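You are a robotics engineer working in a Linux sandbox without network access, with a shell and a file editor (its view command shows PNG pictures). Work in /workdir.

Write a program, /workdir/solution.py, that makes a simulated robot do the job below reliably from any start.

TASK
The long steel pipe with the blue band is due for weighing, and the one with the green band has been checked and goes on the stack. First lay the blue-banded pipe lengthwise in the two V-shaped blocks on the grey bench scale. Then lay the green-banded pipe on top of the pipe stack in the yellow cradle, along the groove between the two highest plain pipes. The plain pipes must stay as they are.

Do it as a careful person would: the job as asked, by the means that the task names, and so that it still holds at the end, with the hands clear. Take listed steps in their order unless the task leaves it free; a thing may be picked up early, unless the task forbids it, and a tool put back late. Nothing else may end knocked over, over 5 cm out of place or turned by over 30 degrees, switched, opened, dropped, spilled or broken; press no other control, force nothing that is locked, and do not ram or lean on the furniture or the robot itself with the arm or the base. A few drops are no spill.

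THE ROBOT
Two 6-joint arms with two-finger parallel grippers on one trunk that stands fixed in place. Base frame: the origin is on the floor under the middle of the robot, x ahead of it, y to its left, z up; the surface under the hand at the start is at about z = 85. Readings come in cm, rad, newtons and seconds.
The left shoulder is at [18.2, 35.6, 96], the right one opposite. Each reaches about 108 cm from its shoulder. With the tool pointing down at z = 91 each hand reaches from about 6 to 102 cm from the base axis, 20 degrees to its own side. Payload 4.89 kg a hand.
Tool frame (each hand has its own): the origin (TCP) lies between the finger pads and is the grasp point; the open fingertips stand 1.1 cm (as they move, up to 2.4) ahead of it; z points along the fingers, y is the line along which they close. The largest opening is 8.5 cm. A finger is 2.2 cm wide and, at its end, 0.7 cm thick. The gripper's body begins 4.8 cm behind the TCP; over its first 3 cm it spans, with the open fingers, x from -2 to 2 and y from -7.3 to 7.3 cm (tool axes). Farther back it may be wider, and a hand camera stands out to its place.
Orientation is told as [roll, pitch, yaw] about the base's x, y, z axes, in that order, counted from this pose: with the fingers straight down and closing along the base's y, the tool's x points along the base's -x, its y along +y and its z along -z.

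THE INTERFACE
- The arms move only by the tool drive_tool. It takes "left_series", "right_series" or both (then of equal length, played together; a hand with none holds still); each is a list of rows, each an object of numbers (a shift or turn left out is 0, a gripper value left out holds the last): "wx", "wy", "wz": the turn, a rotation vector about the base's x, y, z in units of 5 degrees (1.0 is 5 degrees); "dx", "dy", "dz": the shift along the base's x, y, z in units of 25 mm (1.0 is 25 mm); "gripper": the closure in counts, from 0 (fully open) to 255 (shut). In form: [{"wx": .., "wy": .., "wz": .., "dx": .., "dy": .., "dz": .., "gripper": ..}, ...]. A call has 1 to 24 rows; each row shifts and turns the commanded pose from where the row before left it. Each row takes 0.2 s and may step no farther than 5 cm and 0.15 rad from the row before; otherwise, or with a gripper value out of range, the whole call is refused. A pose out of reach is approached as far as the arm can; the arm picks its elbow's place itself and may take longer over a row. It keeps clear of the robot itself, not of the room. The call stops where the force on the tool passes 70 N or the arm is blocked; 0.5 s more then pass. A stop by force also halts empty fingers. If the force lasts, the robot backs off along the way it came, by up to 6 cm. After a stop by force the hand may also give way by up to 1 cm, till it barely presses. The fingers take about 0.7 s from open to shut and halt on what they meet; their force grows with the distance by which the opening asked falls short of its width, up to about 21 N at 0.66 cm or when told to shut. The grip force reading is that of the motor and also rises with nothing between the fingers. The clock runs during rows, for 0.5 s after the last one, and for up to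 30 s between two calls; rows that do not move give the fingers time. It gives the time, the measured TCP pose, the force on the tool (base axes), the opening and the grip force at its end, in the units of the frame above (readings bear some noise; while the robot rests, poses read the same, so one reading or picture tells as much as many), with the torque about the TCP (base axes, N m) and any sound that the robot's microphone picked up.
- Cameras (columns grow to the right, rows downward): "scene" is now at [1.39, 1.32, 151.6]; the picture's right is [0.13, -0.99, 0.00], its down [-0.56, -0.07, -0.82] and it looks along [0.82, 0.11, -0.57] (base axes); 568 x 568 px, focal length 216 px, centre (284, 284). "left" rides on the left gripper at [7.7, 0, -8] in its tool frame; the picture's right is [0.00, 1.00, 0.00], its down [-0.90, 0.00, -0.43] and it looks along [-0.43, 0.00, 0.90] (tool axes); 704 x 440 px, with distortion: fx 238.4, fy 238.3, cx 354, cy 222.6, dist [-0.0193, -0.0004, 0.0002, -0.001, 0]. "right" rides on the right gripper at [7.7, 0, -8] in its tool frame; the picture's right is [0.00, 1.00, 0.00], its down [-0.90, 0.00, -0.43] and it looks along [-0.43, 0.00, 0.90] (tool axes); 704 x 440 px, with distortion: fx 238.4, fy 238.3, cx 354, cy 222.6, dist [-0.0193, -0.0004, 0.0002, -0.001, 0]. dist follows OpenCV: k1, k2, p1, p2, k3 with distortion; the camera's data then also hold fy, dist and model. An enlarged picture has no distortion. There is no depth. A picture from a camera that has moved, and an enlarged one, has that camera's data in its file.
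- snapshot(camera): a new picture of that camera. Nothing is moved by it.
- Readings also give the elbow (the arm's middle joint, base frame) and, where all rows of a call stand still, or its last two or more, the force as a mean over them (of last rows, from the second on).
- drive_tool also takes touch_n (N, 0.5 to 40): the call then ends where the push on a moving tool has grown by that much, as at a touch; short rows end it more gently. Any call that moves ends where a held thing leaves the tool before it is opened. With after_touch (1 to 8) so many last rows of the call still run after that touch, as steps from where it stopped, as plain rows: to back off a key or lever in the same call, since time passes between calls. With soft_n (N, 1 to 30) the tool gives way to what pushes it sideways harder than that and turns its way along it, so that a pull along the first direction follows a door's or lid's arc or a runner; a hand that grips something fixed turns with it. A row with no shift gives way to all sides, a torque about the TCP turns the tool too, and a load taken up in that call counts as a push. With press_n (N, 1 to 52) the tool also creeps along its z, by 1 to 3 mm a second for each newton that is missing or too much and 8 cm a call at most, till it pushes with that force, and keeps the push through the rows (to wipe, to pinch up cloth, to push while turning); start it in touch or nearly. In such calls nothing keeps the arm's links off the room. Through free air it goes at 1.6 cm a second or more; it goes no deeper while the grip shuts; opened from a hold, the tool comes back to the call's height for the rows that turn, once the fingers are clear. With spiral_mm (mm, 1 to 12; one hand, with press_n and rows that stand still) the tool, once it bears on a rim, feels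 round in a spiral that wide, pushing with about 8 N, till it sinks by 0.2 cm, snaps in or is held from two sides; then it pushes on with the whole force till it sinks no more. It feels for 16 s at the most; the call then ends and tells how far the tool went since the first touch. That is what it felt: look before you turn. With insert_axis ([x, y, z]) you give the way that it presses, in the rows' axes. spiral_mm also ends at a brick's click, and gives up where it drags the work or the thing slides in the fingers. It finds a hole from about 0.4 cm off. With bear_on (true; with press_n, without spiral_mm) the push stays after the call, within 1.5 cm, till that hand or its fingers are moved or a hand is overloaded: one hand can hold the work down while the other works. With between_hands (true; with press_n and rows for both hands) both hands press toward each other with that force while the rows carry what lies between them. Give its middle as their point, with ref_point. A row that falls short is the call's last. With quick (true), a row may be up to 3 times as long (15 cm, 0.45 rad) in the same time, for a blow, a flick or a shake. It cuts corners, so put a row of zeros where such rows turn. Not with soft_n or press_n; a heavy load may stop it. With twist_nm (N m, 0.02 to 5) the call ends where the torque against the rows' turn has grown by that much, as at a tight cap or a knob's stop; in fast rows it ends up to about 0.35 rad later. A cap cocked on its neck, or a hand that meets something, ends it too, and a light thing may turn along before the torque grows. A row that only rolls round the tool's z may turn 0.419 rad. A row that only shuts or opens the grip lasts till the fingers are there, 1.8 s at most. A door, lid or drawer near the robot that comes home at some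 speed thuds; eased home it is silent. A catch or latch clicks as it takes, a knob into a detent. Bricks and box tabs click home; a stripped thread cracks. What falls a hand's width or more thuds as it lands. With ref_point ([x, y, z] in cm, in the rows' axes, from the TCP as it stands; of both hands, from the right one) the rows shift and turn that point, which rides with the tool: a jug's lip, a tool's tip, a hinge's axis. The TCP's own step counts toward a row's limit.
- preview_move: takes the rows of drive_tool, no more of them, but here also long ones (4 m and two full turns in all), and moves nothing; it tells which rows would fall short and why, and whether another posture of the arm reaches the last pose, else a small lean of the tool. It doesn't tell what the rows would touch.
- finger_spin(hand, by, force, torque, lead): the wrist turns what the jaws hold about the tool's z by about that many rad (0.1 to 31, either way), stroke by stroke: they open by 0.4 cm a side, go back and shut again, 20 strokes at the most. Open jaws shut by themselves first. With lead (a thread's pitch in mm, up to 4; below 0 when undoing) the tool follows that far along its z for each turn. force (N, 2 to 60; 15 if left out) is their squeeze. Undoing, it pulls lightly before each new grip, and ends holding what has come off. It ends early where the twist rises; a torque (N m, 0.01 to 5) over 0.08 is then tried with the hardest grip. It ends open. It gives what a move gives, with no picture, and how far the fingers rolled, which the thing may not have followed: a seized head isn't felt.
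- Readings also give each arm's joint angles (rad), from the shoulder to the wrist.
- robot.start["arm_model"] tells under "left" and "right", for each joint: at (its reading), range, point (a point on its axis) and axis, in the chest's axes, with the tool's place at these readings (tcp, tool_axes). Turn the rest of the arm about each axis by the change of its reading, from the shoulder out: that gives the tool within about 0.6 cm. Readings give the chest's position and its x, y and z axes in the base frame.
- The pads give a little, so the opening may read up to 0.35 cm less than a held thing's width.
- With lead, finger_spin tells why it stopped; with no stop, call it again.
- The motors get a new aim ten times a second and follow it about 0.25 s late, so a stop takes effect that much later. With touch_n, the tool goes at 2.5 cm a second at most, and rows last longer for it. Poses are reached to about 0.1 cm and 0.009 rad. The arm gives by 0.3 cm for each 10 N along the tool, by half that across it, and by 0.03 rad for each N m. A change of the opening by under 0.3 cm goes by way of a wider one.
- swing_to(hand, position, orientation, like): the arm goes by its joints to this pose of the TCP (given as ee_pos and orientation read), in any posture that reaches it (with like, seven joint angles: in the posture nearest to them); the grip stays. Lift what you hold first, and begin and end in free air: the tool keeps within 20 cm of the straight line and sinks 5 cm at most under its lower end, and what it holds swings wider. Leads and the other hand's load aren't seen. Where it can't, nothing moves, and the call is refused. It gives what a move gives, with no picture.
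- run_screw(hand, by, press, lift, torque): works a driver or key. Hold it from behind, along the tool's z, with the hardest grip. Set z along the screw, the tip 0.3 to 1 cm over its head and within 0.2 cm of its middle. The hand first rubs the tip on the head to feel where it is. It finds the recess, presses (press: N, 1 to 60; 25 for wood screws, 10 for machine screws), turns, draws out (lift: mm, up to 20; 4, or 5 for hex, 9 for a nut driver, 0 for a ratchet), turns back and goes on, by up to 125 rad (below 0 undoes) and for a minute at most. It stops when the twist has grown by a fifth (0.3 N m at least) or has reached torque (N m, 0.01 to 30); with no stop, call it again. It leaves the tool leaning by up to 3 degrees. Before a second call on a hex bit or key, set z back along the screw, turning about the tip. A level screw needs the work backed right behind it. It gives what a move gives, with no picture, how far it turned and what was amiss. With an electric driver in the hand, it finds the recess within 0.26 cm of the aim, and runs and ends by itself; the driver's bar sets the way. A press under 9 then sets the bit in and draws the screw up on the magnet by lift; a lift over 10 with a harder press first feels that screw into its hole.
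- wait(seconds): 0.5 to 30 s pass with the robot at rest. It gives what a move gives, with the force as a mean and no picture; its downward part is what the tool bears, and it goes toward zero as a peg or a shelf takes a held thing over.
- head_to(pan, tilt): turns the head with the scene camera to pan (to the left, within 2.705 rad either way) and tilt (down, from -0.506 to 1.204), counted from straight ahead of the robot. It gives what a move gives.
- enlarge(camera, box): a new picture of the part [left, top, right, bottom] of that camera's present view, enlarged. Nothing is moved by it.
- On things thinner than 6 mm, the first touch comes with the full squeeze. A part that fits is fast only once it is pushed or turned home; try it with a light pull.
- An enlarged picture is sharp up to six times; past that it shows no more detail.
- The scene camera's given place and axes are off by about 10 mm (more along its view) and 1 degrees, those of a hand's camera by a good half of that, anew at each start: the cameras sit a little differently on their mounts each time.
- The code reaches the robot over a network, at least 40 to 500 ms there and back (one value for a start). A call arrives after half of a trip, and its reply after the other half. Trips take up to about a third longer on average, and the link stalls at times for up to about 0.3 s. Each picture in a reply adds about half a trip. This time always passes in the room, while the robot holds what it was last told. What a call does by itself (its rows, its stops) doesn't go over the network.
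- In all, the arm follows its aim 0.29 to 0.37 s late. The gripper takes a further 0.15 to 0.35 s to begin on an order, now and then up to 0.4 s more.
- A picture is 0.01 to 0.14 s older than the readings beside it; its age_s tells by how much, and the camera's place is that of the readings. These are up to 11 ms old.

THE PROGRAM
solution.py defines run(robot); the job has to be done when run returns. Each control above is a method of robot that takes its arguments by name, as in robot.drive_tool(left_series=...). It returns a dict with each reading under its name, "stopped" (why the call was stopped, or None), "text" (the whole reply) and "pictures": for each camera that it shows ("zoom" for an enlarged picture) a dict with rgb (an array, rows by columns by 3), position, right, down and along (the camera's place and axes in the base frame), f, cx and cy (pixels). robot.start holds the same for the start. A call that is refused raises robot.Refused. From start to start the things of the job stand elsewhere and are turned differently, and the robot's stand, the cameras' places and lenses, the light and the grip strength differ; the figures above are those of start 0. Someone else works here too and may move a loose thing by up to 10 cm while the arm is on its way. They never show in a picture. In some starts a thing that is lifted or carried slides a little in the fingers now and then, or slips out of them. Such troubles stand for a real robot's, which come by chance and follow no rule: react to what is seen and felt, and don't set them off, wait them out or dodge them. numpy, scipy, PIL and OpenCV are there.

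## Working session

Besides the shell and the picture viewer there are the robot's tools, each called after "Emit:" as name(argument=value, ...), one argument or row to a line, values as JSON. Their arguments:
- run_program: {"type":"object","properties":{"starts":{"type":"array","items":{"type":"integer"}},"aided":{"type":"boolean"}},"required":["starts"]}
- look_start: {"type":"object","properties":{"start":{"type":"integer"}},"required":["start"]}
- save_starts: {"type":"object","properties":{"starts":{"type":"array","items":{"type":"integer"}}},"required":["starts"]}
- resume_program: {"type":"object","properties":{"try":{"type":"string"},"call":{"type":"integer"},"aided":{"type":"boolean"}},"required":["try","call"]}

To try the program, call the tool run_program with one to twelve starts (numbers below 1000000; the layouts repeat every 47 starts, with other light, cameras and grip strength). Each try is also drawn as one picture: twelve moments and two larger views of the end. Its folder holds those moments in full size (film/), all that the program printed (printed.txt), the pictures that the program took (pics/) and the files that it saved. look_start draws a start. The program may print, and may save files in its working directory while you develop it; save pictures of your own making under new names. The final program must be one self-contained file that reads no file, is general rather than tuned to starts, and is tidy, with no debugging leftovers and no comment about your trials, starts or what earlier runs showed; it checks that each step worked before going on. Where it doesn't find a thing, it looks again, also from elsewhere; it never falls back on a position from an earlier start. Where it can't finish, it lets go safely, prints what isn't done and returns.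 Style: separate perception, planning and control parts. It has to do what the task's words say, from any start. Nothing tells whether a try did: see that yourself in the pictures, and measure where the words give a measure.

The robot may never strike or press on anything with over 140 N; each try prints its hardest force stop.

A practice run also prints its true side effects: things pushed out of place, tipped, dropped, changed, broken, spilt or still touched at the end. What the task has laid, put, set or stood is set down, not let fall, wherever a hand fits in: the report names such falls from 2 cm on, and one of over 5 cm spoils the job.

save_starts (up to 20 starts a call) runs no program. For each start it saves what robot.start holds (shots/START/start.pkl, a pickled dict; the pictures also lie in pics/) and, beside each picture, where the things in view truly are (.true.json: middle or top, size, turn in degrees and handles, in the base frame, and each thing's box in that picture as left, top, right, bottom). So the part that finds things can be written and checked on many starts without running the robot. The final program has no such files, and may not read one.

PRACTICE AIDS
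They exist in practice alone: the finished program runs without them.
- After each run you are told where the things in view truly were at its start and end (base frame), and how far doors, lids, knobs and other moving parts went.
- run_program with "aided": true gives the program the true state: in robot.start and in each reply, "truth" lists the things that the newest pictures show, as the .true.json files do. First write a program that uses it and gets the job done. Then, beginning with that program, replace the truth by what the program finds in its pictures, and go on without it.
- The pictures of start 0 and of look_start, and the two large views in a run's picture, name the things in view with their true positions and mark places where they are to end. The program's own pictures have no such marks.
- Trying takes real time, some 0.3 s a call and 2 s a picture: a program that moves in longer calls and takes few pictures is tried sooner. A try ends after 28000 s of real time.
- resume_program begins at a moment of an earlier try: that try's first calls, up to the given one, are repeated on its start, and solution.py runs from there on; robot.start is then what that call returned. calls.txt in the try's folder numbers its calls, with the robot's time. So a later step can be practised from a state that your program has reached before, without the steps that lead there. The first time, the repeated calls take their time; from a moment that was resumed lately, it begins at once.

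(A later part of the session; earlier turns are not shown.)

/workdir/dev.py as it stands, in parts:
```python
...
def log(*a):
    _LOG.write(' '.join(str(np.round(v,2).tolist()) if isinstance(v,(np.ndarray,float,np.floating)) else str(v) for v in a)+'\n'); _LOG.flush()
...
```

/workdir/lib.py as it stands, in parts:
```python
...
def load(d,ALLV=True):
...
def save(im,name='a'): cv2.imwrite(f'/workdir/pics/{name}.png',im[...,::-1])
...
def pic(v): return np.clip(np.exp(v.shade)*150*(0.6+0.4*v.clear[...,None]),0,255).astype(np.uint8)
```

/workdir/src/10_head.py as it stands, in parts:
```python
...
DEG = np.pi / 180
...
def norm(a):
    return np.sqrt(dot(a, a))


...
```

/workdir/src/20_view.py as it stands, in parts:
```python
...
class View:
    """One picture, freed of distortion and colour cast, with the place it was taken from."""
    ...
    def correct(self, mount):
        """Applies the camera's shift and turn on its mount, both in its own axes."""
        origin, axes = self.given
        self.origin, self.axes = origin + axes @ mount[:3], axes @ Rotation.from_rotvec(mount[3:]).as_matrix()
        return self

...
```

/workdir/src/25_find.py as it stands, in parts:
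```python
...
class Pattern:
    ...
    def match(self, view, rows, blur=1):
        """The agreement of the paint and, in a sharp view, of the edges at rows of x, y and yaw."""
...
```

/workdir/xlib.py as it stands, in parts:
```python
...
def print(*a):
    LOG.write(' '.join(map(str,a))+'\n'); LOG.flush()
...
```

View /workdir/pics/a.png

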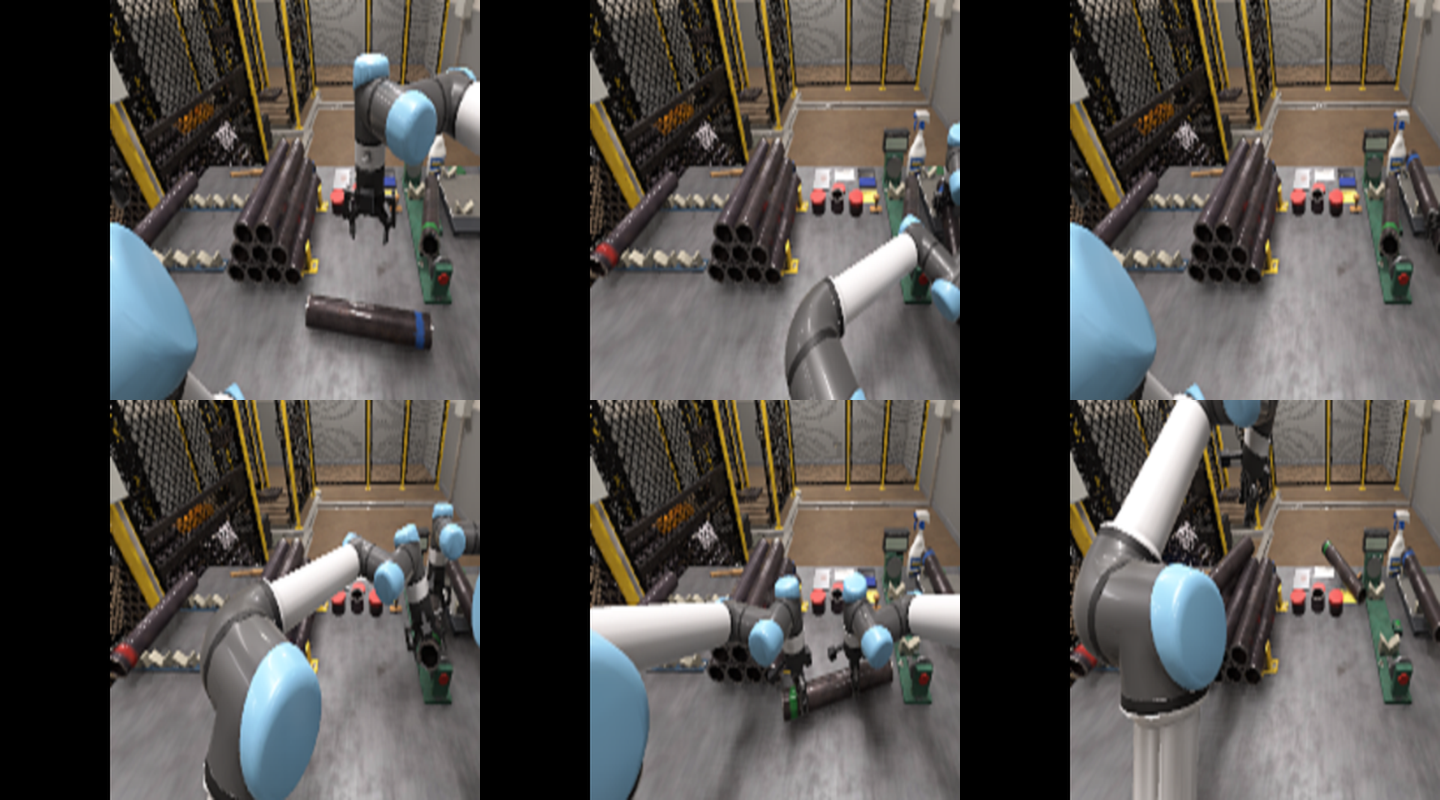

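```bash
cd /workdir; awk '/^MOVE green/{n++} n>=2' runs/019_start27/log.txt | grep -v "^SEE\|^SEARCH" | cut -c1-200 | grep -v "_straddle\|go_straight\|settle\| take" | head -34;  awk '/^MOVE green/{n++} n>=5' runs/019_start27/log.txt | grep -v "^SEE\|^SEARCH" | cut -c1-200 | head -40; echo; grep -B16 -A3 "TROUBLE" runs/019_start24/log.txt | cut -c1-200
```

```text
MOVE green f0.00 u6.7 l s10 l-10 p-1 f0 t0 r s-19 l11 p-1 f0 t1 goal [69.58, 40.16, 110.9, 0.1, 0.0, 18.7] z [89.22, 97.52, 109.55, 114.31, 110.9]
  492 _twist/take L 47.1 16.0 87.9 F[1, 1, -1] T3.2 o8.45 R 47.9 -13.7 87.9 F[-2, 0, -1] T-3.0 o8.40 | [47.3, 6.0, 88.8]  
  496 _lead/carry L 47.1 15.6 96.2 F[-2, 1, -36] T2.8 o8.45 R 48.2 -14.2 96.3 F[2, -1, -12] T-2.3 o8.49 | [47.5, 5.6, 97.1]  
  500 _lead/carry L 66.6 11.8 108.8 F[4, 13, -34] T3.2 o8.45 R 43.7 -8.0 108.6 F[-4, -14, -14] T-1.1 o8.49 | [59.1, 5.3, 109.3]  
  502 _twist/_tighten L 66.7 11.7 108.8 F[7, 12, -34] T3.5 o8.45 R 43.5 -7.9 108.6 F[-7, -13, -13] T-2.1 o8.49 | [59.1, 5.3, 109.2]  
  503 _twist/_tighten L 66.8 11.7 108.7 F[7, 11, -35] T3.5 o8.45 R 43.5 -7.9 108.7 F[-8, -11, -12] T-2.5 o8.49 | [59.1, 5.2, 109.2]  
  508 _lead/carry L 74.2 26.5 111.2 F[15, 14, -32] T3.2 o8.50 R 45.4 15.8 110.9 F[-14, -15, -15] T-0.8 o8.49 | [64.9, 23.0, 111.3]  
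  509 _twist/_tighten L 74.2 26.4 111.2 F[16, 10, -32] T3.1 o8.50 R 45.4 15.8 111.0 F[-16, -9, -15] T-1.9 o8.49 | [64.9, 23.0, 111.3]  
  511 _twist/_tighten L 74.2 26.4 111.2 F[15, 9, -32] T3.2 o8.50 R 45.3 15.8 111.0 F[-16, -10, -15] T-2.2 o8.49 | [64.9, 23.0, 111.3]  
  513 _lead/carry L 76.6 31.3 112.2 F[-2, -7, -68] T-3.5 o7.99 R 46.8 24.9 112.3 F[0, 0, 0] T0.0 o3.47 | [70.5, 26.5, 104.4] stopped in row 8 (right hand): the held thing left the tool; the comma 
  514 _twist/put_down L 77.0 31.1 112.5 F[7, -20, -6] T0.2 o7.89 | [72.0, 26.2, 103.3]  
  516 put_down L 77.3 31.0 112.5 F[3, -10, -11] T-0.3 o7.82 | [72.2, 26.1, 103.2] stopped in row 3 (left hand): the force on the tool changed by as much 
  518 _twist/put_down L 77.3 30.9 112.5 F[5, -9, -9] T0.2 o7.68 | [72.2, 25.8, 103.1]  
  519 put_down L 77.4 30.6 112.2 F[-2, -10, -18] T-0.1 o7.68 | [72.2, 25.5, 102.8] stopped in row 3 (left hand): the force on the tool changed by as much 
  521 _twist/put_down L 77.5 30.6 112.2 F[4, -10, -15] T0.7 o7.65 | [72.2, 25.4, 102.8]  
  522 put_down L 77.6 30.4 111.8 F[-1, -7, -19] T0.1 o7.65 | [72.2, 25.1, 102.5] stopped in row 4 (left hand): the force on the tool changed by as much 
  524 _twist/put_down L 77.7 30.4 111.9 F[3, -9, -17] T0.8 o7.65 | [72.2, 25.0, 102.5]  
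  525 put_down L 77.8 30.2 111.6 F[-1, -6, -16] T0.2 o7.65 | [72.2, 24.8, 102.4] stopped in row 4 (left hand): the force on the tool changed by as much 
  526 _twist/put_down L 78.0 30.2 111.6 F[5, -9, -15] T1.2 o7.65 | [72.3, 24.7, 102.3]  
  528 put_down L 78.1 30.1 111.4 F[2, -4, -13] T0.2 o7.65 | [72.5, 24.7, 102.3] stopped in row 4 (left hand): the force on the tool changed by as much 
  529 _twist/put_down L 78.1 30.0 111.4 F[5, -8, -14] T1.3 o7.68 | [72.4, 24.5, 102.3]  
  531 put_down L 78.1 29.7 110.9 F[-5, -12, -19] T0.1 o7.68 | [72.4, 24.0, 102.0] stopped in row 4 (left hand): the force on the tool changed by as much 
  533 _twist/leave L 78.4 29.8 111.3 F[3, -9, -13] T-0.7 o7.68 | [71.9, 24.2, 101.6]  
  536 leave L 78.4 29.8 111.4 F[0, 0, 0] T-0.0 o8.53 R 46.7 24.9 112.1 F[0, 0, 0] T-0.0 o8.50 | [78.3, 3.8, 92.5]  
  539 leave L 77.6 29.4 118.7 F[-1, 0, 0] T0.0 o8.53 R 47.3 21.6 118.8 F[0, 1, 0] T-0.0 o8.50 | [78.3, 3.8, 92.5]  
TROUBLE the hands were stopped with the pipe
MOVE green f0.00 u1.7 l s11 l-4 p-3 f0 t0 r s-13 l-1 p-0 f0 t1 goal [43.29, -4.9, 88.8, 85.24, 0.0, 2.32] z [93.01, 97.7, 95.35, 92.31, 88.8]
  612 _twist/take L 89.2 5.6 93.5 F[4, -2, 0] T3.5 o8.33 R 65.5 1.4 89.3 F[1, 0, -1] T-3.6 o8.37 | [78.2, 3.7, 92.5]  
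  614 _lead/carry L 88.2 5.7 98.2 F[3, 3, -24] T3.9 o8.48 R 64.5 1.3 94.0 F[-2, -2, -22] T-3.3 o8.49 | [77.1, 3.7, 97.2]  
  618 _lead/carry L 68.0 4.7 95.8 F[5, 5, -25] T3.3 o8.58 R 50.8 -12.7 93.5 F[-5, -6, -22] T-3.2 o8.49 | [60.0, -3.4, 95.2]  
  623 _lead/carry L 44.3 6.7 91.7 F[-3, 2, -24] T3.4 o8.58 R 42.4 -17.8 91.9 F[3, -2, -21] T-2.5 o8.54 | [43.4, -4.6, 91.9]  
  625 _meet/carry L 44.2 6.7 91.5 F[-5, 2, -25] T3.6 o8.58 R 42.2 -17.7 91.5 F[5, -2, -21] T-2.3 o8.54 | [43.3, -4.6, 91.6]  
  627 _lead/lay L 44.2 6.7 89.8 F[-4, 2, -27] T3.5 o8.58 R 42.2 -17.8 89.8 F[5, -2, -20] T-2.3 o8.54 | [43.3, -4.6, 89.9]  
  635 _twist/leave L 44.1 6.7 88.9 F[-2, -1, -2] T-0.6 o7.59 R 42.3 -17.8 88.4 F[0, 0, 0] T-0.1 o7.59 | [43.3, -4.7, 88.8]  
MOVE green f0.00 u4.9 l s12 l15 p-1 f0 t0 r s-19 l33 p-0 f0 t1 goal [42.78, -3.08, 88.8, 86.16, 0.0, -30.15] z [111.78, 117.01, 96.66, 92.3, 88.8]
  757 go_straight/take L 79.8 38.2 118.6 F[1, 0, 1] T-0.0 o8.51 R 48.6 36.5 116.5 F[0, 0, 0] T0.0 o8.50 | [68.2, 40.0, 111.0]  
  763 _straddle/take L 80.2 40.2 110.9 F[1, 0, 0] T0.0 o8.51 | [68.2, 40.0, 111.0]  
  764 _straddle/take L 80.3 40.4 110.5 F[-1, 0, 4] T-0.0 o8.51 | [68.2, 40.0, 111.0]  
  766 leave L 80.3 40.4 110.5 F[1, -1, 4] T0.0 o8.51 R 48.6 36.5 116.5 F[-1, 0, -1] T-0.0 o8.50 | [68.2, 40.0, 111.0]  
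  769 leave L 79.8 38.4 117.5 F[0, 0, 0] T0.0 o8.51 R 48.2 32.4 122.7 F[0, -1, 1] T-0.0 o8.50 | [68.2, 40.0, 111.0]  
TROUBLE the hand found no pipe
MOVE green f0.00 u4.9 l s12 l15 p-1 f0 t1 r s-19 l31 p-0 f0 t0 goal [42.91, -3.26, 88.8, 86.28, 0.0, -17.66] z [111.89, 117.07, 96.69, 92.3, 88.8]
  820 go_straight/take L 79.8 38.5 118.7 F[0, 0, 0] T-0.0 o8.51 R 48.9 36.9 116.8 F[0, 0, -1] T0.0 o8.50 | [68.2, 40.0, 111.0]  
  824 _straddle/take L 80.2 40.2 112.0 F[0, -2, -1] T0.0 o8.51 | [68.2, 40.0, 111.0] stopped in row 21 (left hand): the force on the tool changed by as muc 
  826 _straddle/take L 80.2 40.1 112.2 F[-1, -2, -1] T0.1 o8.51 | [68.2, 40.0, 111.0]  
  831 _straddle/take R 49.3 40.7 110.3 F[0, -2, 1] T-0.0 o8.50 | [68.2, 40.0, 111.0] stopped in row 23 (right hand): the force on the tool changed by as mu 
  832 _straddle/take R 49.1 40.7 110.4 F[1, 1, 0] T-0.0 o8.50 | [68.2, 40.0, 111.0]  
  835 take L 80.2 39.6 112.4 F[0, -11, 7] T-0.0 o7.65 R 49.2 40.4 110.3 F[0, -10, 0] T0.3 o7.66 | [68.2, 40.0, 111.0]  
  836 take L 80.2 39.6 112.4 F[1, -8, 4] T0.4 o7.60 R 49.2 40.4 110.3 F[0, -6, 0] T0.0 o7.66 | [68.2, 40.0, 111.0]  
  838 take L 80.2 39.6 112.5 F[-1, -8, 6] T-0.2 o7.60 R 49.2 40.4 110.3 F[-2, -6, 0] T0.6 o7.66 | [68.2, 40.0, 111.0]  
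  839 take L 80.2 39.6 112.5 F[1, -6, 6] T0.1 o7.60 R 49.2 40.4 110.3 F[1, -1, 0] T0.3 o7.66 | [68.2, 40.0, 111.0]  
  842 _twist/take L 80.3 39.6 112.3 F[3, -8, 4] T-2.8 o8.41 R 49.2 40.5 110.2 F[0, 6, 0] T3.6 o8.50 | [68.2, 40.0, 111.0]  
  846 _lead/carry L 80.4 36.3 117.3 F[2, 1, -23] T-2.8 o8.41 R 49.3 37.0 115.4 F[-3, 1, -23] T3.4 o8.53 | [68.3, 36.6, 116.0]  
  847 _meet/carry L 80.4 36.0 117.6 F[3, 1, -25] T-2.8 o8.41 R 49.3 36.8 115.5 F[-4, 0, -21] T3.4 o8.53 | [68.3, 36.3, 116.2]  
  852 _lead/carry L 73.5 19.7 106.9 F[1, 2, -23] T-2.9 o8.41 R 43.5 11.3 105.6 F[-1, -2, -21] T3.6 o8.53 | [61.8, 16.4, 105.8]  
  857 _lead/carry L 65.7 3.0 97.8 F[0, 0, 1] T0.0 o1.99 R 39.6 -14.0 95.7 F[-1, -3, -24] T0.7 o8.45 | [53.9, -2.0, 92.6] stopped in row 20 (left hand): the held thing left the tool; the comma 
  858 _twist/put_down R 39.7 -14.1 95.6 F[4, -3, -27] T2.1 o8.45 | [53.9, -2.1, 92.6]  
  862 put_down R 39.4 -14.2 88.8 F[1, -5, -21] T1.0 o8.24 | [53.7, -2.0, 88.8] stopped in row 16 (right hand): the force on the tool changed by as mu 
  864 _twist/put_down R 39.6 -14.2 88.8 F[3, -5, -24] T2.5 o8.24 | [53.7, -1.8, 88.8]  
  865 put_down R 39.6 -14.2 88.8 F[3, 0, -23] T0.5 o8.15 | [53.7, -1.8, 88.8] stopped in row 2 (right hand): the force on the tool changed by as muc 
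  866 _twist/put_down R 39.7 -14.3 88.8 F[3, -3, -22] T2.5 o8.15 | [53.8, -1.8, 88.8]  
  868 put_down R 39.7 -14.4 88.9 F[4, 0, -24] T0.4 o8.10 | [53.8, -1.8, 88.8] stopped in row 2 (right hand): the force on the tool changed by as muc 
  869 _twist/put_down R 39.8 -14.5 88.9 F[4, -2, -24] T2.3 o8.10 | [53.8, -1.9, 88.8]  
  870 put_down R 39.8 -14.5 88.9 F[3, 1, -22] T0.4 o8.09 | [53.8, -1.9, 88.8] stopped in row 2 (right hand): the force on the tool changed by as muc 
  872 _twist/put_down R 39.9 -14.7 88.9 F[4, -1, -22] T2.2 o8.09 | [53.9, -1.9, 88.8]  
  873 put_down R 39.9 -14.7 89.0 F[5, 1, -22] T0.4 o8.09 | [53.8, -1.9, 88.8] stopped in row 2 (right hand): the force on the tool changed by as muc 
  874 _twist/put_down R 40.0 -14.8 88.9 F[3, -3, -23] T2.4 o8.09 | [53.8, -2.0, 88.8]  
  875 put_down R 40.0 -14.8 89.0 F[4, 2, -22] T0.4 o8.04 | [53.8, -2.0, 88.8] stopped in row 3 (right hand): the force on the tool changed by as muc 
  878 _twist/leave R 39.8 -14.7 89.3 F[-4, 4, -14] T-2.8 o8.09 | [53.9, -2.1, 88.8]  
  881 leave L 65.7 3.1 97.6 F[0, 0, 0] T0.0 o8.51 R 39.9 -14.7 89.2 F[-3, 2, 3] T-0.1 o8.52 | [54.1, -2.2, 88.8]  
  884 leave L 65.9 2.4 105.0 F[0, 0, 0] T-0.0 o8.51 R 41.1 -16.8 96.0 F[0, -1, 0] T0.1 o8.52 | [54.5, -2.7, 88.8]  
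TROUBLE the hands were stopped with the pipe

  481 settle/lay L 80.0 40.0 110.7 F[0, 5, 0] T4.7 o8.66 R 50.2 39.8 111.2 F[0, 0, -12] T-3.4 o8.60 | [69.1, 40.0, 110.9]  
  483 _twist/put_down R 50.2 39.8 111.2 F[1, 6, -4] T-3.3 o8.60 | [69.1, 40.0, 110.9]  
  483 put_down R 50.2 39.8 111.2 F[0, -1, -4] T-1.7 o8.60 | [69.1, 40.0, 110.9] stopped in row 1 (right hand): the force on the tool changed by as muc 
  485 _twist/put_down L 80.1 40.1 110.7 F[1, 4, -25] T3.2 o8.65 | [69.2, 40.0, 111.0]  
  486 put_down L 80.1 40.1 110.7 F[0, 4, -27] T2.8 o8.65 | [69.2, 40.0, 111.0] stopped in row 2 (left hand): the force on the tool changed by as much 
  487 _twist/put_down L 80.1 40.1 110.7 F[-1, 3, -31] T3.1 o8.65 R 50.3 39.8 111.3 F[0, -4, -14] T-2.6 o8.54 | [69.2, 40.0, 111.0]  
  488 put_down L 80.1 40.1 110.7 F[0, 2, -26] T2.4 o8.65 R 50.3 39.8 111.3 F[-1, -5, -13] T-1.6 o8.54 | [69.2, 40.0, 111.0] stopped in row 2 (left hand): the force on the tool changed by as much 
  490 _twist/put_down L 80.1 40.1 110.7 F[1, 1, -30] T3.4 o8.65 R 50.3 39.8 111.3 F[0, -3, -14] T-2.8 o8.54 | [69.2, 40.0, 111.0]  
  491 put_down L 80.2 40.1 110.8 F[0, 2, -30] T2.6 o8.59 R 50.3 39.8 111.3 F[0, -4, -15] T-1.7 o8.54 | [69.2, 40.0, 111.0] stopped in row 3 (left hand): the force on the tool changed by as much 
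  492 _twist/put_down L 80.2 40.0 110.8 F[-1, -1, -28] T2.7 o8.59 R 50.3 39.9 111.3 F[2, -1, -14] T-2.6 o8.54 | [69.2, 40.0, 111.0]  
  493 put_down L 80.2 40.1 110.8 F[-2, 2, -26] T2.6 o8.59 R 50.3 39.8 111.3 F[1, -3, -15] T-1.6 o8.54 | [69.3, 40.0, 111.0] stopped in row 3 (left hand): the force on the tool changed by as much 
  494 _twist/put_down L 80.2 40.0 110.8 F[0, 0, -30] T3.0 o8.59 R 50.3 39.8 111.3 F[1, 0, -14] T-3.0 o8.54 | [69.3, 40.0, 111.0]  
  496 put_down L 80.2 40.1 110.9 F[1, 2, -26] T2.5 o8.59 R 50.3 39.8 111.3 F[-2, -5, -14] T-1.7 o8.54 | [69.3, 40.0, 111.0] stopped in row 3 (right hand): the force on the tool changed by as muc 
  498 _twist/leave L 80.2 39.9 111.7 F[2, 0, -5] T0.2 o7.62 R 50.3 39.7 111.5 F[2, 0, -10] T1.7 o7.88 | [69.2, 40.0, 111.0]  
  500 leave L 80.1 40.0 111.0 F[0, -1, 1] T0.0 o8.51 R 50.2 39.8 111.4 F[0, 1, 0] T-0.0 o8.53 | [69.2, 40.0, 111.0]  
  502 leave L 79.9 39.0 117.9 F[0, 0, 1] T-0.0 o8.51 R 49.5 36.4 118.0 F[1, 0, -1] T0.0 o8.53 | [69.2, 40.0, 111.0]  OOR
TROUBLE the pipe found no support
SEARCH 2 None
SEARCH 4 [68.95, 40.53, 110.22]
SEE v53 green [[0.9, 0.9], [0.9, 1.0], [0.7, 0.9]] [69.08, 39.55, 110.32] [0.85, 1.92] err [-0.12, -0.45, -0.68]
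```

```bash
cd /workdir; python3 - <<E
import pickle
h,p,s,T,t=pickle.load(open('runs/019_start9/view035.pkl','rb'))
for k,v in T.items(): print(v)
E
for n in 10 19; do echo == $n; grep -v "^  " runs/019_start$n/log.txt | cut -c1-200 | grep -v "^SEE v8\|^mount\|^MOVE"; done; grep -h "NONE" runs/019_*/log.txt | cut -c1-100
```

```text
{'name': 'blue-marked steel pipe', 'centre': [86.1, -50.6, 96.2], 'size': [7.6, 43.5, 7.6], 'yaw': 90.0, 'tilt': 15, 'foot_top_z': [91.5, 100.9]}
{'name': 'scale cradle', 'top': [90.8, -50.6, 92.3], 'size': [8.4, 46.0], 'yaw': -90.0}
{'name': 'green-marked steel pipe', 'centre': [72.4, -31.8, 94.0], 'size': [7.6, 43.5, 7.6], 'yaw': -116.0, 'tilt': 13, 'foot_top_z': [85.2, 102.7]}
{'name': 'pipe stack top', 'top': [76.0, 40.0, 107.1], 'size': [8.0, 44.0], 'yaw': -90.0}
{'name': 'gauge anvil', 'centre': [52.0, -30.0, 93.0], 'handles': [[50.1, -30.0, 94.4]], 'moves': 'slides', 'axis': [1.0, 0.0, 0.0], 'now': -0.0, 'shut_open': [0.0, 6.2]}
{'name': 'steel pipe', 'centre': [76.2, 43.8, 104.4], 'size': [7.6, 43.5, 7.6], 'yaw': -90.0, 'tilt': 0, 'foot_top_z': [100.5, 108.2]}
{'name': 'tare key', 'centre': [76.3, -63.1, 89.6], 'handles': [[76.3, -63.1, 90.0]], 'moves': 'slides', 'axis': [0.0, 0.0, -1.0], 'now': -0.0, 'shut_open': [0.0, 0.4]}
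{'name': 'scale power key', 'centre': [76.2, -67.1, 89.6], 'handles': [[76.2, -67.1, 90.0]], 'moves': 'slides', 'axis': [0.0, 0.0, -1.0], 'now': -0.0, 'shut_open': [0.0, 0.4]}
{'name': 'gauge power key', 'centre': [77.5, -37.5, 88.4], 'handles': [[77.5, -37.5, 88.9]], 'moves': 'slides', 'axis': [0.0, 0.0, -1.0], 'now': -0.0, 'shut_open': [0.0, 0.4]}
{'name': 'bench scale', 'centre': [88.8, -57.1, 89.6], 'size': [25.0, 31.0, 9.2], 'yaw': -90.0, 'tilt': 0, 'foot_top_z': [85.0, 94.2]}
{'name': 'degreaser spray trigger', 'centre': [111.4, -42.4, 107.5], 'handles': [[111.2, -41.7, 107.0]], 'moves': 'turns', 'axis': [-0.98, -0.17, 0.0], 'pivot': [111.4, -42.8, 109.8], 'now': -0.0, 'shut_open': [0.0, 20.0]}
{'name': 'rubber stamp', 'centre': [88.0, -18.0, 88.9], 'size': [6.2, 3.2, 7.8], 'yaw': -85.0, 'tilt': 0, 'foot_top_z': [85.0, 92.8], 'handles': [[88.0, -18.0, 91.1]]}
{'name': 'red end cap', 'centre': [88.5, -7.0, 90.5], 'size': [8.3, 8.1, 1.6], 'yaw': -10.0, 'tilt': 0, 'foot_top_z': [89.7, 91.3]}
{'name': 'pipe sample ring', 'centre': [90.0, 3.5, 88.0], 'size': [7.6, 7.6, 6.0], 'yaw': -50.0, 'tilt': 0, 'foot_top_z': [85.0, 91.0]}
{'name': 'thing', 'centre': [62.0, 67.4, 87.9], 'size': [3.9, 2.9, 4.2], 'yaw': -90.0, 'tilt': 1, 'foot_top_z': [85.8, 90.0]}
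{'name': 'left bench drawer', 'centre': [40.1, -34.5, 67.9], 'handles': [[23.2, -34.5, 71.0]], 'moves': 'slides', 'axis': [-1.0, 0.0, 0.0], 'now': 0.0, 'shut_open': [0.0, 34.0]}
{'name': 'deburrer hood', 'centre': [91.3, -88.0, 103.6], 'handles': [[89.2, -88.0, 110.2]], 'moves': 'turns', 'axis': [0.0, 1.0, 0.0], 'pivot': [96.9, -88.0, 107.0], 'now': -0.0, 'shut_open': [0.0, 100.0]}
{'name': 'degreaser spray', 'centre': [112.0, -46.0, 98.5], 'size': [11.1, 5.8, 27.0], 'yaw': -80.0, 'tilt': 0, 'foot_top_z': [85.0, 112.0]}
{'name': 'wire wheel', 'centre': [98.9, -88.0, 96.6], 'moves': 'turns', 'axis': [1.0, 0.0, 0.0], 'pivot': [97.5, -88.0, 96.6], 'now': 0.0, 'shut_open': [0.0, 360.0]}
{'name': 'sponge', 'centre': [111.0, -60.0, 86.6], 'corners': [[115.0, -63.6, 85.3], [112.7, -54.9, 85.3], [106.9, -56.5, 85.3], [109.3, -65.1, 87.9]], 'top_z': 88.2}
{'name': 'hold ticket', 'centre': [97.2, -14.0, 85.0], 'corners': [[101.2, -7.8, 85.0], [93.6, -7.5, 85.0], [93.2, -20.2, 85.0], [100.8, -20.5, 85.0]], 'top_z': 85.0, 'own_corners': [[93.6, -7.5, 85.0], [93.2, -20.2, 85.0], [100.8, -20.5, 85.0], [101.2, -7.8, 85.0]], 'lies_open': 1.0}
{'name': 'ink pad', 'centre': [105.8, -15.0, 85.7], 'size': [11.0, 7.2, 1.4], 'yaw': -90.0, 'tilt': 0, 'foot_top_z': [85.0, 86.4]}
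{'name': 'right bench drawer', 'centre': [40.1, -84.7, 67.9], 'handles': [[23.2, -84.7, 71.0]], 'moves': 'slides', 'axis': [-1.0, 0.0, 0.0], 'now': 0.0, 'shut_open': [0.0, 34.0]}
{'name': 'ink pad lid', 'centre': [113.1, -15.0, 85.3], 'moves': 'turns', 'axis': [0.0, -1.0, 0.0], 'pivot': [109.5, -15.0, 85.9], 'now': -0.0, 'shut_open': [180.0, 0.0]}
== 10
SEE v10 green [[1.0, 1.0], [0.8, 0.9], [0.9, 0.9]] [58.83, -24.8, 93.48] [-39.22, 12.71] err [0.13, -0.0, -0.02]
SEE v14 green [[0.9, 1.0], [0.8, 0.9], [0.9, 0.9]] [73.65, -0.17, 88.87] [-98.05, -0.2] err [-0.05, 0.13, 0.07]
SEE v16 blue [[1.0, 1.0], [0.9, 0.9], [0.8, 0.9]] [75.99, 40.24, 110.79] [-179.96, 0.16] err [0.19, 0.24, -0.11]
SEE v19 blue [[1.0, 1.0], [0.3, 0.9], [0.8, 0.9]] NONE
SEARCH 2 None
SEARCH 4 [62.16, 40.01, 110.9]
SEE v25 blue [[0.8, 1.0], [0.2, 0.9], [0.8, 0.9]] NONE
SEARCH 2 None
SEARCH 4 [62.07, 39.93, 110.88]
SEE v31 blue [[0.8, 1.0], [0.2, 0.9], [0.8, 0.9]] NONE
TROUBLE the blue pipe was not found
SEARCH 2 None
SEARCH 4 [62.04, 39.8, 110.76]
SEE v37 blue [[0.8, 1.0], [0.3, 0.9], [0.9, 0.9]] NONE
SEARCH 2 None
SEARCH 4 [61.86, 39.9, 109.83]
SEE v43 blue [[0.8, 1.0], [0.2, 0.9], [0.9, 0.9]] NONE
SEARCH 2 None
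SEARCH 4 [61.97, 39.86, 110.71]
SEE v49 blue [[0.8, 1.0], [0.2, 0.9], [0.9, 0.9]] NONE
TROUBLE the blue pipe was not found
SEARCH 2 None
SEARCH 4 [62.06, 39.81, 110.74]
SEE v55 blue [[0.8, 1.0], [0.2, 0.9], [0.8, 0.9]] NONE
SEARCH 2 None
SEARCH 4 [62.08, 39.81, 110.69]
SEE v61 blue [[0.8, 1.0], [0.2, 0.9], [0.8, 0.9]] NONE
SEARCH 2 None
SEARCH 4 [61.99, 39.94, 110.74]
SEE v67 blue [[0.9, 1.0], [0.2, 0.9], [0.9, 0.9]] NONE
TROUBLE the blue pipe was not found
== 19
SEE v10 green [[0.8, 0.9], [0.9, 0.9], [0.8, 0.9]] [72.31, -25.41, 90.24] [-91.76, 2.14] err [-0.09, -0.11, -0.26]
SEE v14 green [[0.9, 0.9], [0.8, 0.9], [0.9, 1.0]] [72.97, 4.82, 88.77] [-91.46, 0.2] err [-0.03, 0.02, -0.03]
SEE v16 blue [[1.0, 1.0], [0.7, 0.9], [0.8, 0.8]] [76.14, 45.02, 110.57] [179.27, 1.18] err [0.34, 0.02, -0.33]
SEE v19 blue [[1.0, 1.0], [0.3, 0.9], [0.8, 0.9]] NONE
SEARCH 2 None
SEARCH 4 [62.23, 45.15, 110.28]
SEE v25 blue [[0.8, 1.0], [0.2, 0.9], [0.8, 0.9]] NONE
SEARCH 2 [62.08, 44.85, 110.47]
SEE v29 blue [[0.9, 1.0], [0.2, 0.9], [0.8, 0.9]] NONE
TROUBLE the blue pipe was not found
SEARCH 2 [62.04, 44.86, 110.49]
SEE v33 blue [[0.9, 0.9], [0.2, 0.9], [0.8, 0.9]] NONE
SEARCH 2 [62.05, 44.88, 110.53]
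SEE v37 blue [[0.9, 1.0], [0.3, 0.9], [0.8, 0.8]] NONE
SEARCH 2 [62.03, 44.87, 110.5]
SEE v41 blue [[0.9, 1.0], [0.2, 0.9], [0.8, 0.8]] NONE
TROUBLE the blue pipe was not found
SEARCH 2 [62.11, 44.88, 110.5]
SEE v45 blue [[0.9, 1.0], [0.4, 0.9], [0.8, 0.9]] [62.1, 45.3, 110.47] [-179.37, 1.64] err [0.0, 0.3, -0.43]
SEE v49 scale [54.34, -45.46] 0.1 [54.4, -45.5, 92.3]
SEE v51 blue [[1.0, 1.0], [0.9, 0.9], [0.8, 1.0]] [42.89, 4.45, 88.59] [-92.07, 0.66] err [-0.11, 0.05, -0.21]
SEE v55 scale [54.45, -45.53] 0.18 [54.4, -45.5, 92.3]
SEE v57 blue [[0.9, 1.0], [0.8, 0.9], [1.0, 1.0]] [54.29, -45.49, 96.09] [-0.18, 0.35] err [-0.11, 0.01, -0.11]
SEE v59 green [[0.9, 1.0], [0.8, 0.9], [0.9, 1.0]] [72.97, 4.86, 88.78] [-91.37, 0.09] err [-0.03, 0.06, -0.02]
SEE v63 green [[0.7, 1.0], [0.6, 0.8], [0.7, 0.8]] [68.55, 44.85, 110.35] [-179.84, -0.63] err [-0.25, -0.15, -0.65]
SEE v66 green [[0.9, 1.0], [0.6, 0.9], [0.7, 0.7]] [76.37, 44.98, 110.7] [179.57, 0.44] err [0.07, -0.02, -0.2]
SEE v19 blue [[1.0, 1.0], [0.3, 0.9], [0.8, 0.9]] NONE
SEE v25 blue [[0.8, 1.0], [0.2, 0.9], [0.8, 0.9]] NONE
SEE v31 blue [[0.8, 1.0], [0.2, 0.9], [0.8, 0.9]] NONE
SEE v37 blue [[0.8, 1.0], [0.3, 0.9], [0.9, 0.9]] NONE
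SEE v43 blue [[0.8, 1.0], [0.2, 0.9], [0.9, 0.9]] NONE
SEE v49 blue [[0.8, 1.0], [0.2, 0.9], [0.9, 0.9]] NONE
SEE v55 blue [[0.8, 1.0], [0.2, 0.9], [0.8, 0.9]] NONE
SEE v61 blue [[0.8, 1.0], [0.2, 0.9], [0.8, 0.9]] NONE
SEE v67 blue [[0.9, 1.0], [0.2, 0.9], [0.9, 0.9]] NONE
SEE v30 blue [[0.9, 1.0], [0.2, 0.8], [0.9, 1.0]] NONE
SEE v19 blue [[1.0, 1.0], [0.3, 0.9], [0.8, 0.9]] NONE
SEE v25 blue [[0.8, 1.0], [0.2, 0.9], [0.8, 0.9]] NONE
SEE v29 blue [[0.9, 1.0], [0.2, 0.9], [0.8, 0.9]] NONE
SEE v33 blue [[0.9, 0.9], [0.2, 0.9], [0.8, 0.9]] NONE
SEE v37 blue [[0.9, 1.0], [0.3, 0.9], [0.8, 0.8]] NONE
SEE v41 blue [[0.9, 1.0], [0.2, 0.9], [0.8, 0.8]] NONE
SEE v8 scale NONE [57.8, -50.5, 92.3]
SEE v21 blue [[1.0, 1.0], [0.3, 0.8], [0.8, 0.9]] NONE
SEE v13 blue [[1.0, 1.0], [0.3, 1.0], [0.9, 0.9]] NONE
SEE v10 blue [[1.0, 1.0], [0.2, 0.9], [0.8, 0.9]] NONE
SEE v16 blue [[1.0, 1.0], [0.2, 0.9], [0.8, 0.9]] NONE
SEE v10 blue [[0.9, 1.0], [0.3, 0.9], [0.8, 0.9]] NONE
SEE v19 blue [[1.0, 1.0], [0.3, 0.9], [0.9, 0.9]] NONE
SEE v50 green [[0.0, 0.0], [0.6, 0.6], [0.7, 0.7]] NONE
```

```bash
cd /workdir; cat >> lib.py <<'E'
def views(run,ids,mounts=True):
    import re
    M={}
    for l in open(run+'/log.txt'):
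        if l.startswith('mount'):
            a=[float(x) for x in re.findall(r'-?\d+\.?\d*',l)]; M[l.split()[1]]=np.r_[a[:3],np.array(a[3:6])*DEG]
    out=[]
    for i in ids:
        h,p,s,T,t=pickle.load(open(run+'/view%03d.pkl'%i,'rb')); p['rgb']=cv2.imdecode(p['rgb'],1)
        v=View(p,s).correct(M[h]); v.hand,v.T,v.time,v.rgb,v.pic,v.spheres=h,T,t,p['rgb'],p,s; out.append(v)
    return out
E
python3 - <<E
from lib import *
V=views('runs/019_start10',[17,18])
save(np.vstack([np.hstack([v.rgb,pic(v)]) for v in V]))
E
```

```text
(no output)
```

View /workdir/pics/a.png

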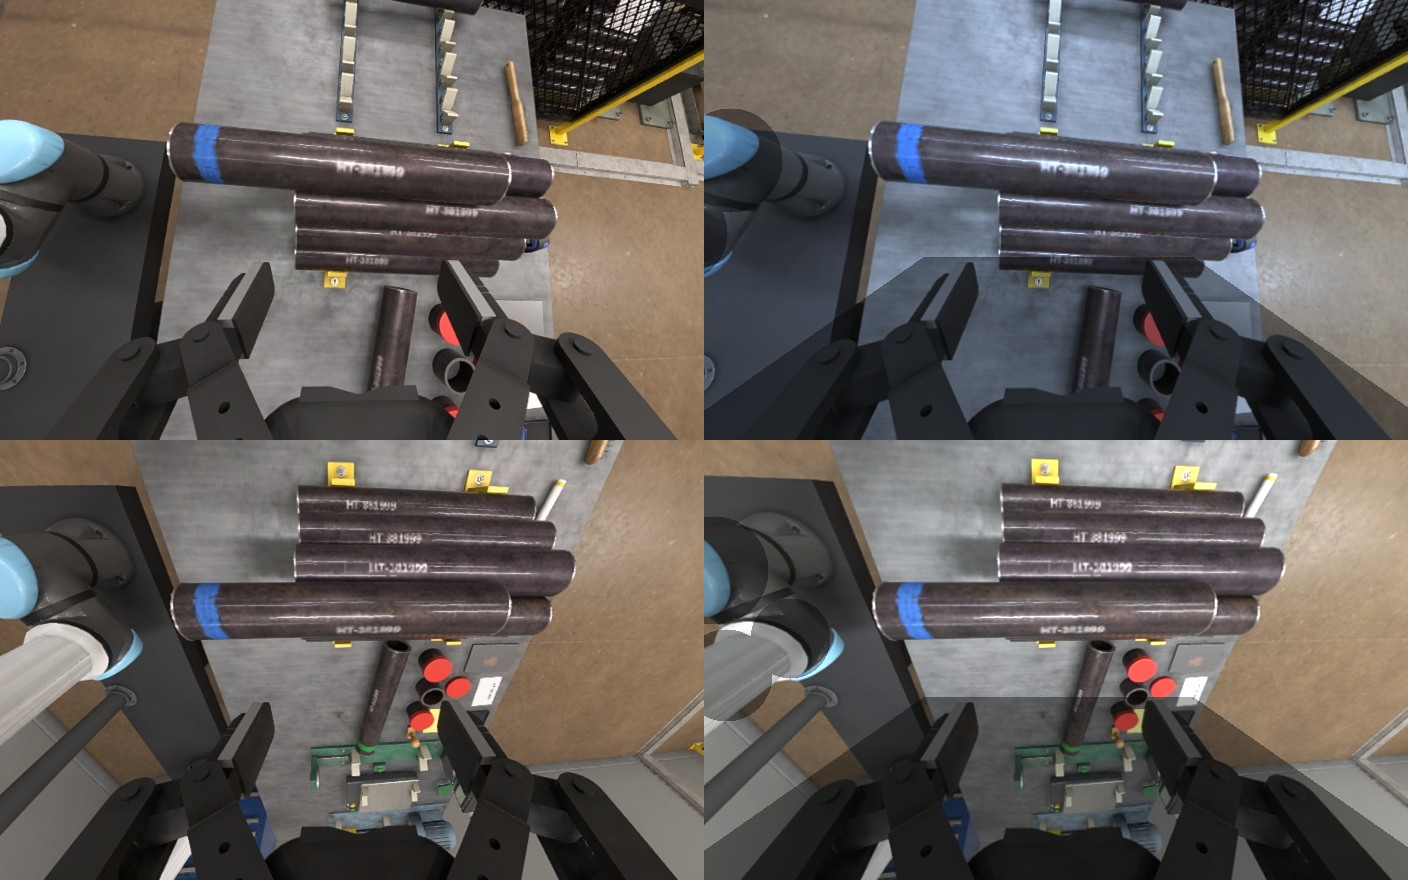

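```bash
cd /workdir; grep -B42 "TROUBLE" runs/019_start24/log.txt | head -27| cut -c1-150; for n in 1 4 6 9 16 19 23 24 27 32 43; do echo -n "$n: "; awk '/settle/{c++} /^MOVE/{if(c)printf "%d ",c; c=0} END{print c}' runs/019_start$n/log.txt; done; grep -c OOR runs/019_*/log.txt | tr '\n' ' '
```

```text
  437 _lead/carry L 46.2 15.4 96.7 F[4, -1, -35] T3.2 o8.47 R 51.7 -14.0 96.4 F[-4, 0, -12] T-4.1 o8.53 | [48.2, 4.8, 97.4]  
  442 _lead/carry L 66.8 9.9 108.3 F[-4, 0, -33] T4.3 o8.62 R 45.2 -10.7 108.3 F[4, 0, -14] T-3.4 o8.64 | [59.1, 2.4, 108.8]  
  446 _lead/carry L 74.3 25.4 111.1 F[-6, 3, -32] T4.5 o8.62 R 46.5 14.3 111.0 F[4, -3, -14] T-3.5 o8.64 | [64.2, 21.3, 111.2]  
  450 _lead/carry L 80.2 40.2 113.6 F[-2, 3, -31] T4.5 o8.60 R 50.3 40.0 113.3 F[2, -4, -15] T-3.6 o8.64 | [69.3, 40.2, 113.2]  
  452 _meet/carry L 80.2 39.9 113.8 F[-3, 5, -29] T4.8 o8.60 R 50.3 40.2 113.8 F[2, -5, -17] T-3.4 o8.64 | [69.3, 40.1, 113.5]  
  454 _lead/lay L 80.3 40.0 112.0 F[-3, 8, -30] T5.2 o8.60 R 50.3 40.3 112.0 F[3, -6, -16] T-3.3 o8.64 | [69.4, 40.1, 111.7]  
  455 _twist/_tighten L 80.3 40.0 112.0 F[-4, 5, -30] T4.7 o8.67 R 50.3 40.3 112.1 F[4, -5, -16] T-3.3 o8.64 | [69.4, 40.2, 111.8]  
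  456 _twist/_tighten L 80.3 40.0 112.0 F[-2, 4, -31] T4.5 o8.67 R 50.4 40.4 112.0 F[2, -5, -16] T-3.2 o8.64 | [69.4, 40.2, 111.7]  
  458 settle/lay L 80.2 40.0 111.5 F[-1, 4, -30] T4.3 o8.67 R 50.3 40.3 111.4 F[1, -4, -16] T-3.2 o8.64 | [69.3, 40.2, 111.2]  
  459 settle/lay L 80.2 40.0 111.3 F[0, 3, -23] T3.8 o8.67 R 50.2 40.1 111.3 F[2, -7, -9] T-3.4 o8.64 | [69.3, 40.1, 111.0]  
  460 settle/lay L 80.2 39.9 111.3 F[-2, 6, -11] T4.4 o8.67 R 50.3 39.8 111.2 F[-1, -10, -16] T-3.4 o8.60 | [69.3, 40.0, 111.0]  
  462 settle/lay L 80.1 39.9 111.3 F[-3, -3, 0] T5.4 o8.67 R 50.2 39.8 111.2 F[8, 10, -2] T-3.1 o8.60 | [69.2, 40.0, 111.0]  
  463 settle/lay L 80.1 39.9 111.3 F[-3, 5, -1] T3.4 o8.67 R 50.2 39.8 111.2 F[-6, -12, -2] T-3.5 o8.60 | [69.2, 40.0, 111.0]  
  464 settle/lay L 80.0 39.9 111.3 F[3, -1, -2] T4.9 o8.67 R 50.1 39.8 111.2 F[2, 7, -1] T-3.5 o8.60 | [69.1, 40.0, 110.9]  
  466 settle/lay L 80.1 39.9 111.2 F[-4, 1, 2] T3.4 o8.67 R 50.2 39.8 111.2 F[-7, -10, 2] T-3.5 o8.60 | [69.1, 40.0, 110.9]  
  467 settle/lay L 80.0 39.9 111.2 F[-7, 0, 6] T3.1 o8.67 R 50.1 39.8 111.2 F[-3, 1, 2] T-3.6 o8.60 | [69.1, 40.0, 110.9]  
  468 settle/lay L 80.0 40.0 111.1 F[-3, -5, 2] T2.8 o8.67 R 50.1 39.8 111.2 F[-7, -10, 10] T-3.8 o8.60 | [69.1, 40.0, 110.9]  
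  470 settle/lay L 80.0 39.9 111.1 F[-6, 0, -4] T2.9 o8.67 R 50.1 39.6 111.3 F[1, 4, -6] T-3.8 o8.60 | [69.1, 39.9, 111.0]  
  471 settle/lay L 80.0 40.0 111.0 F[0, -2, 0] T3.2 o8.67 R 50.1 39.8 111.3 F[-1, 8, -1] T-3.5 o8.60 | [69.0, 40.0, 110.9]  
  472 settle/lay L 80.0 40.0 110.9 F[6, -3, -6] T4.0 o8.66 R 50.1 39.8 111.3 F[3, 5, -2] T-3.5 o8.60 | [69.0, 40.0, 110.9]  
  473 settle/lay L 80.0 40.0 110.9 F[3, 10, -5] T5.2 o8.66 R 50.1 39.8 111.2 F[0, 2, -5] T-3.2 o8.60 | [69.1, 40.0, 110.9]  
  475 settle/lay L 79.9 40.0 110.8 F[3, 5, -7] T5.1 o8.66 R 50.0 39.8 111.2 F[-1, 0, -2] T-3.1 o8.60 | [69.0, 40.0, 110.9]  
  476 settle/lay L 80.0 40.0 110.7 F[0, -5, 4] T3.0 o8.66 R 50.1 39.9 111.2 F[-3, -4, 12] T-3.6 o8.60 | [69.0, 40.0, 110.9]  
  477 settle/lay L 80.0 40.0 110.7 F[-2, 3, -4] T5.2 o8.66 R 50.1 39.8 111.2 F[4, 8, -4] T-2.8 o8.60 | [69.1, 40.0, 110.9]  
  479 settle/lay L 80.0 40.0 110.7 F[-3, -4, 6] T2.8 o8.66 R 50.2 39.9 111.1 F[-7, -18, 13] T-3.7 o8.60 | [69.1, 40.0, 110.9]  
  480 settle/lay L 80.0 40.0 110.7 F[-1, -6, 1] T3.1 o8.66 R 50.2 39.7 111.3 F[4, 11, 1] T-3.3 o8.60 | [69.1, 39.9, 111.0]  
  481 settle/lay L 80.0 40.0 110.7 F[0, 5, 0] T4.7 o8.66 R 50.2 39.8 111.2 F[0, 0, -12] T-3.4 o8.60 | [69.1, 40.0, 110.9]  
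1: 2 11 7 1 7 7 2
4: 1 12 6 3 13 7 1
6: 2 5 7 2 7 5 1
9: 1 7 7 2 3
16: 2 5 6 3 5 19 2
19: 6 1 5 7 5 1
23: 1 19 11 2 8 7 2
24: 2 9 8 5 19 1
27: 2 5 6 1 6 4 9 0
32: 2 6 5 6 17 2
43: 1 13 11 2 9 11 1
runs/019_start1/log.txt:0 runs/019_start10/log.txt:0 runs/019_start16/log.txt:0 runs/019_start19/log.txt:0 runs/019_start23/log.txt:0 runs/019_start24/log.txt:1 runs/019_start27/log.txt:0 runs/019_start32/log.txt:0 runs/019_start4/log.txt:0 runs/019_start43/log.txt:0 runs/019_start6/log.txt:0 runs/019_start9/log.txt:0 
```

```bash
cd /workdir; cat > slips.py <<'E'
import re,sys,glob,numpy as np
for d in sorted(glob.glob(f'runs/{sys.argv[1]}_start*')):
    out=[];st=None
    for l in open(d+'/log.txt'):
        if l.startswith('MOVE'):
            st=[float(x) for x in re.findall(r' s(-?\d+)',l)]
            if len(st)==2: out.append([])
        m=re.match(r'  (\d+) (\S+) L (\S+) (\S+) (\S+) F.*? T(\S+) o\S+ R (\S+) (\S+) (\S+) F.*? T(\S+) .*\| \[(\S+), (\S+), (\S+)\]',l)
        if m and len(st)==2 and (m[2].startswith('_lead') or m[2]=='_twist/take'):
            a=np.array(m.groups()[2:],float); w=-st[1]/(st[0]-st[1]); p=w*a[:3]+(1-w)*a[4:7]
            out[-1].append('%d'%round(10*(a[10]-p[2]))+('!' if 'stopped' in l else ''))
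    print(d[-7:],' | '.join(' '.join(o) for o in out))
E
python3 slips.py 019
python3 - <<E
import pickle,glob,numpy as np
for d in sorted(glob.glob('runs/019_start*')):
    last={}
    for f in sorted(glob.glob(d+'/view*.pkl')):
        h,p,s,T,t=pickle.load(open(f,'rb'))
        for k,v in T.items():
            c=np.array(v.get('centre',v.get('top')))
            if k in last and np.linalg.norm(c-last[k])>1 and k in('bench scale','scale cradle','degreaser spray','sponge','pipe stack top','gauge anvil','ink pad','rubber stamp'): print(d,f[-7:],k,last[k],c)
            last[k]=c
E
```

```text
_start1 10 9 9 5 5 5 | 9 10 9 4 5 3 4 | 9 8 6 6 5 5 | 8 8 5 0 -1 0 0
start10 9 9 8 7 7 7
start16 9 9 9 10 9 9 | 10 8 8 8 9 8 8 | 8 9 9 8 8 | 10 9 9 10 9 9
start19 10 8 9 8 9 | 9 9 9 8 7 7 | 9 8 5 3 2 2 1 | 9 9 8 9 9 8 8
start23 9 9 9 9 9 10 | 10 9 9 9 8 8 8 | 9 8 9 8 8 8 | 9 9 8 7 7 7
start24 9 8 9 9 9 9 | 10 9 7 7 7 4 3 | 9 7 6 2 2 1 1 | 8 8 5 1 -3 -3
start27 9 9 6 7 7 4 | 9 10 5 0 -1 -2 -2 | 8 9 7 5 5 4 | 9 9 6 2 -78! | 9 9 5 1 1 | 9 9 2 2 1 0 -1 |  | -5 -6 -6 -44!
start32 8 8 8 8 8 8 | 9 8 8 7 7 7 7 | 10 8 8 8 9 8 | 9 5 2 3 2 1
_start4 9 9 9 10 9 9 | 9 8 9 9 8 8 8 | 10 9 10 10 9 10 | 9 8 9 8 8 9
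start43 9 5 0 -5 -5 -5 | 10 9 8 5 3 1 1 | 9 0 -2 -2 -2 -3 | 9 9 7 5 4 4
_start6 9 8 9 9 8 9 8 | 9 9 8 9 8 8 8 | 8 8 8 8 8 9 | 10 10 8 9 7 8
_start9 9 8 8 7 7 6 | 10 9 8 9 8 9 9 | 10 3 2 -5! | 9 6 5 0 -7! | 9 9 7 7 6 7
```

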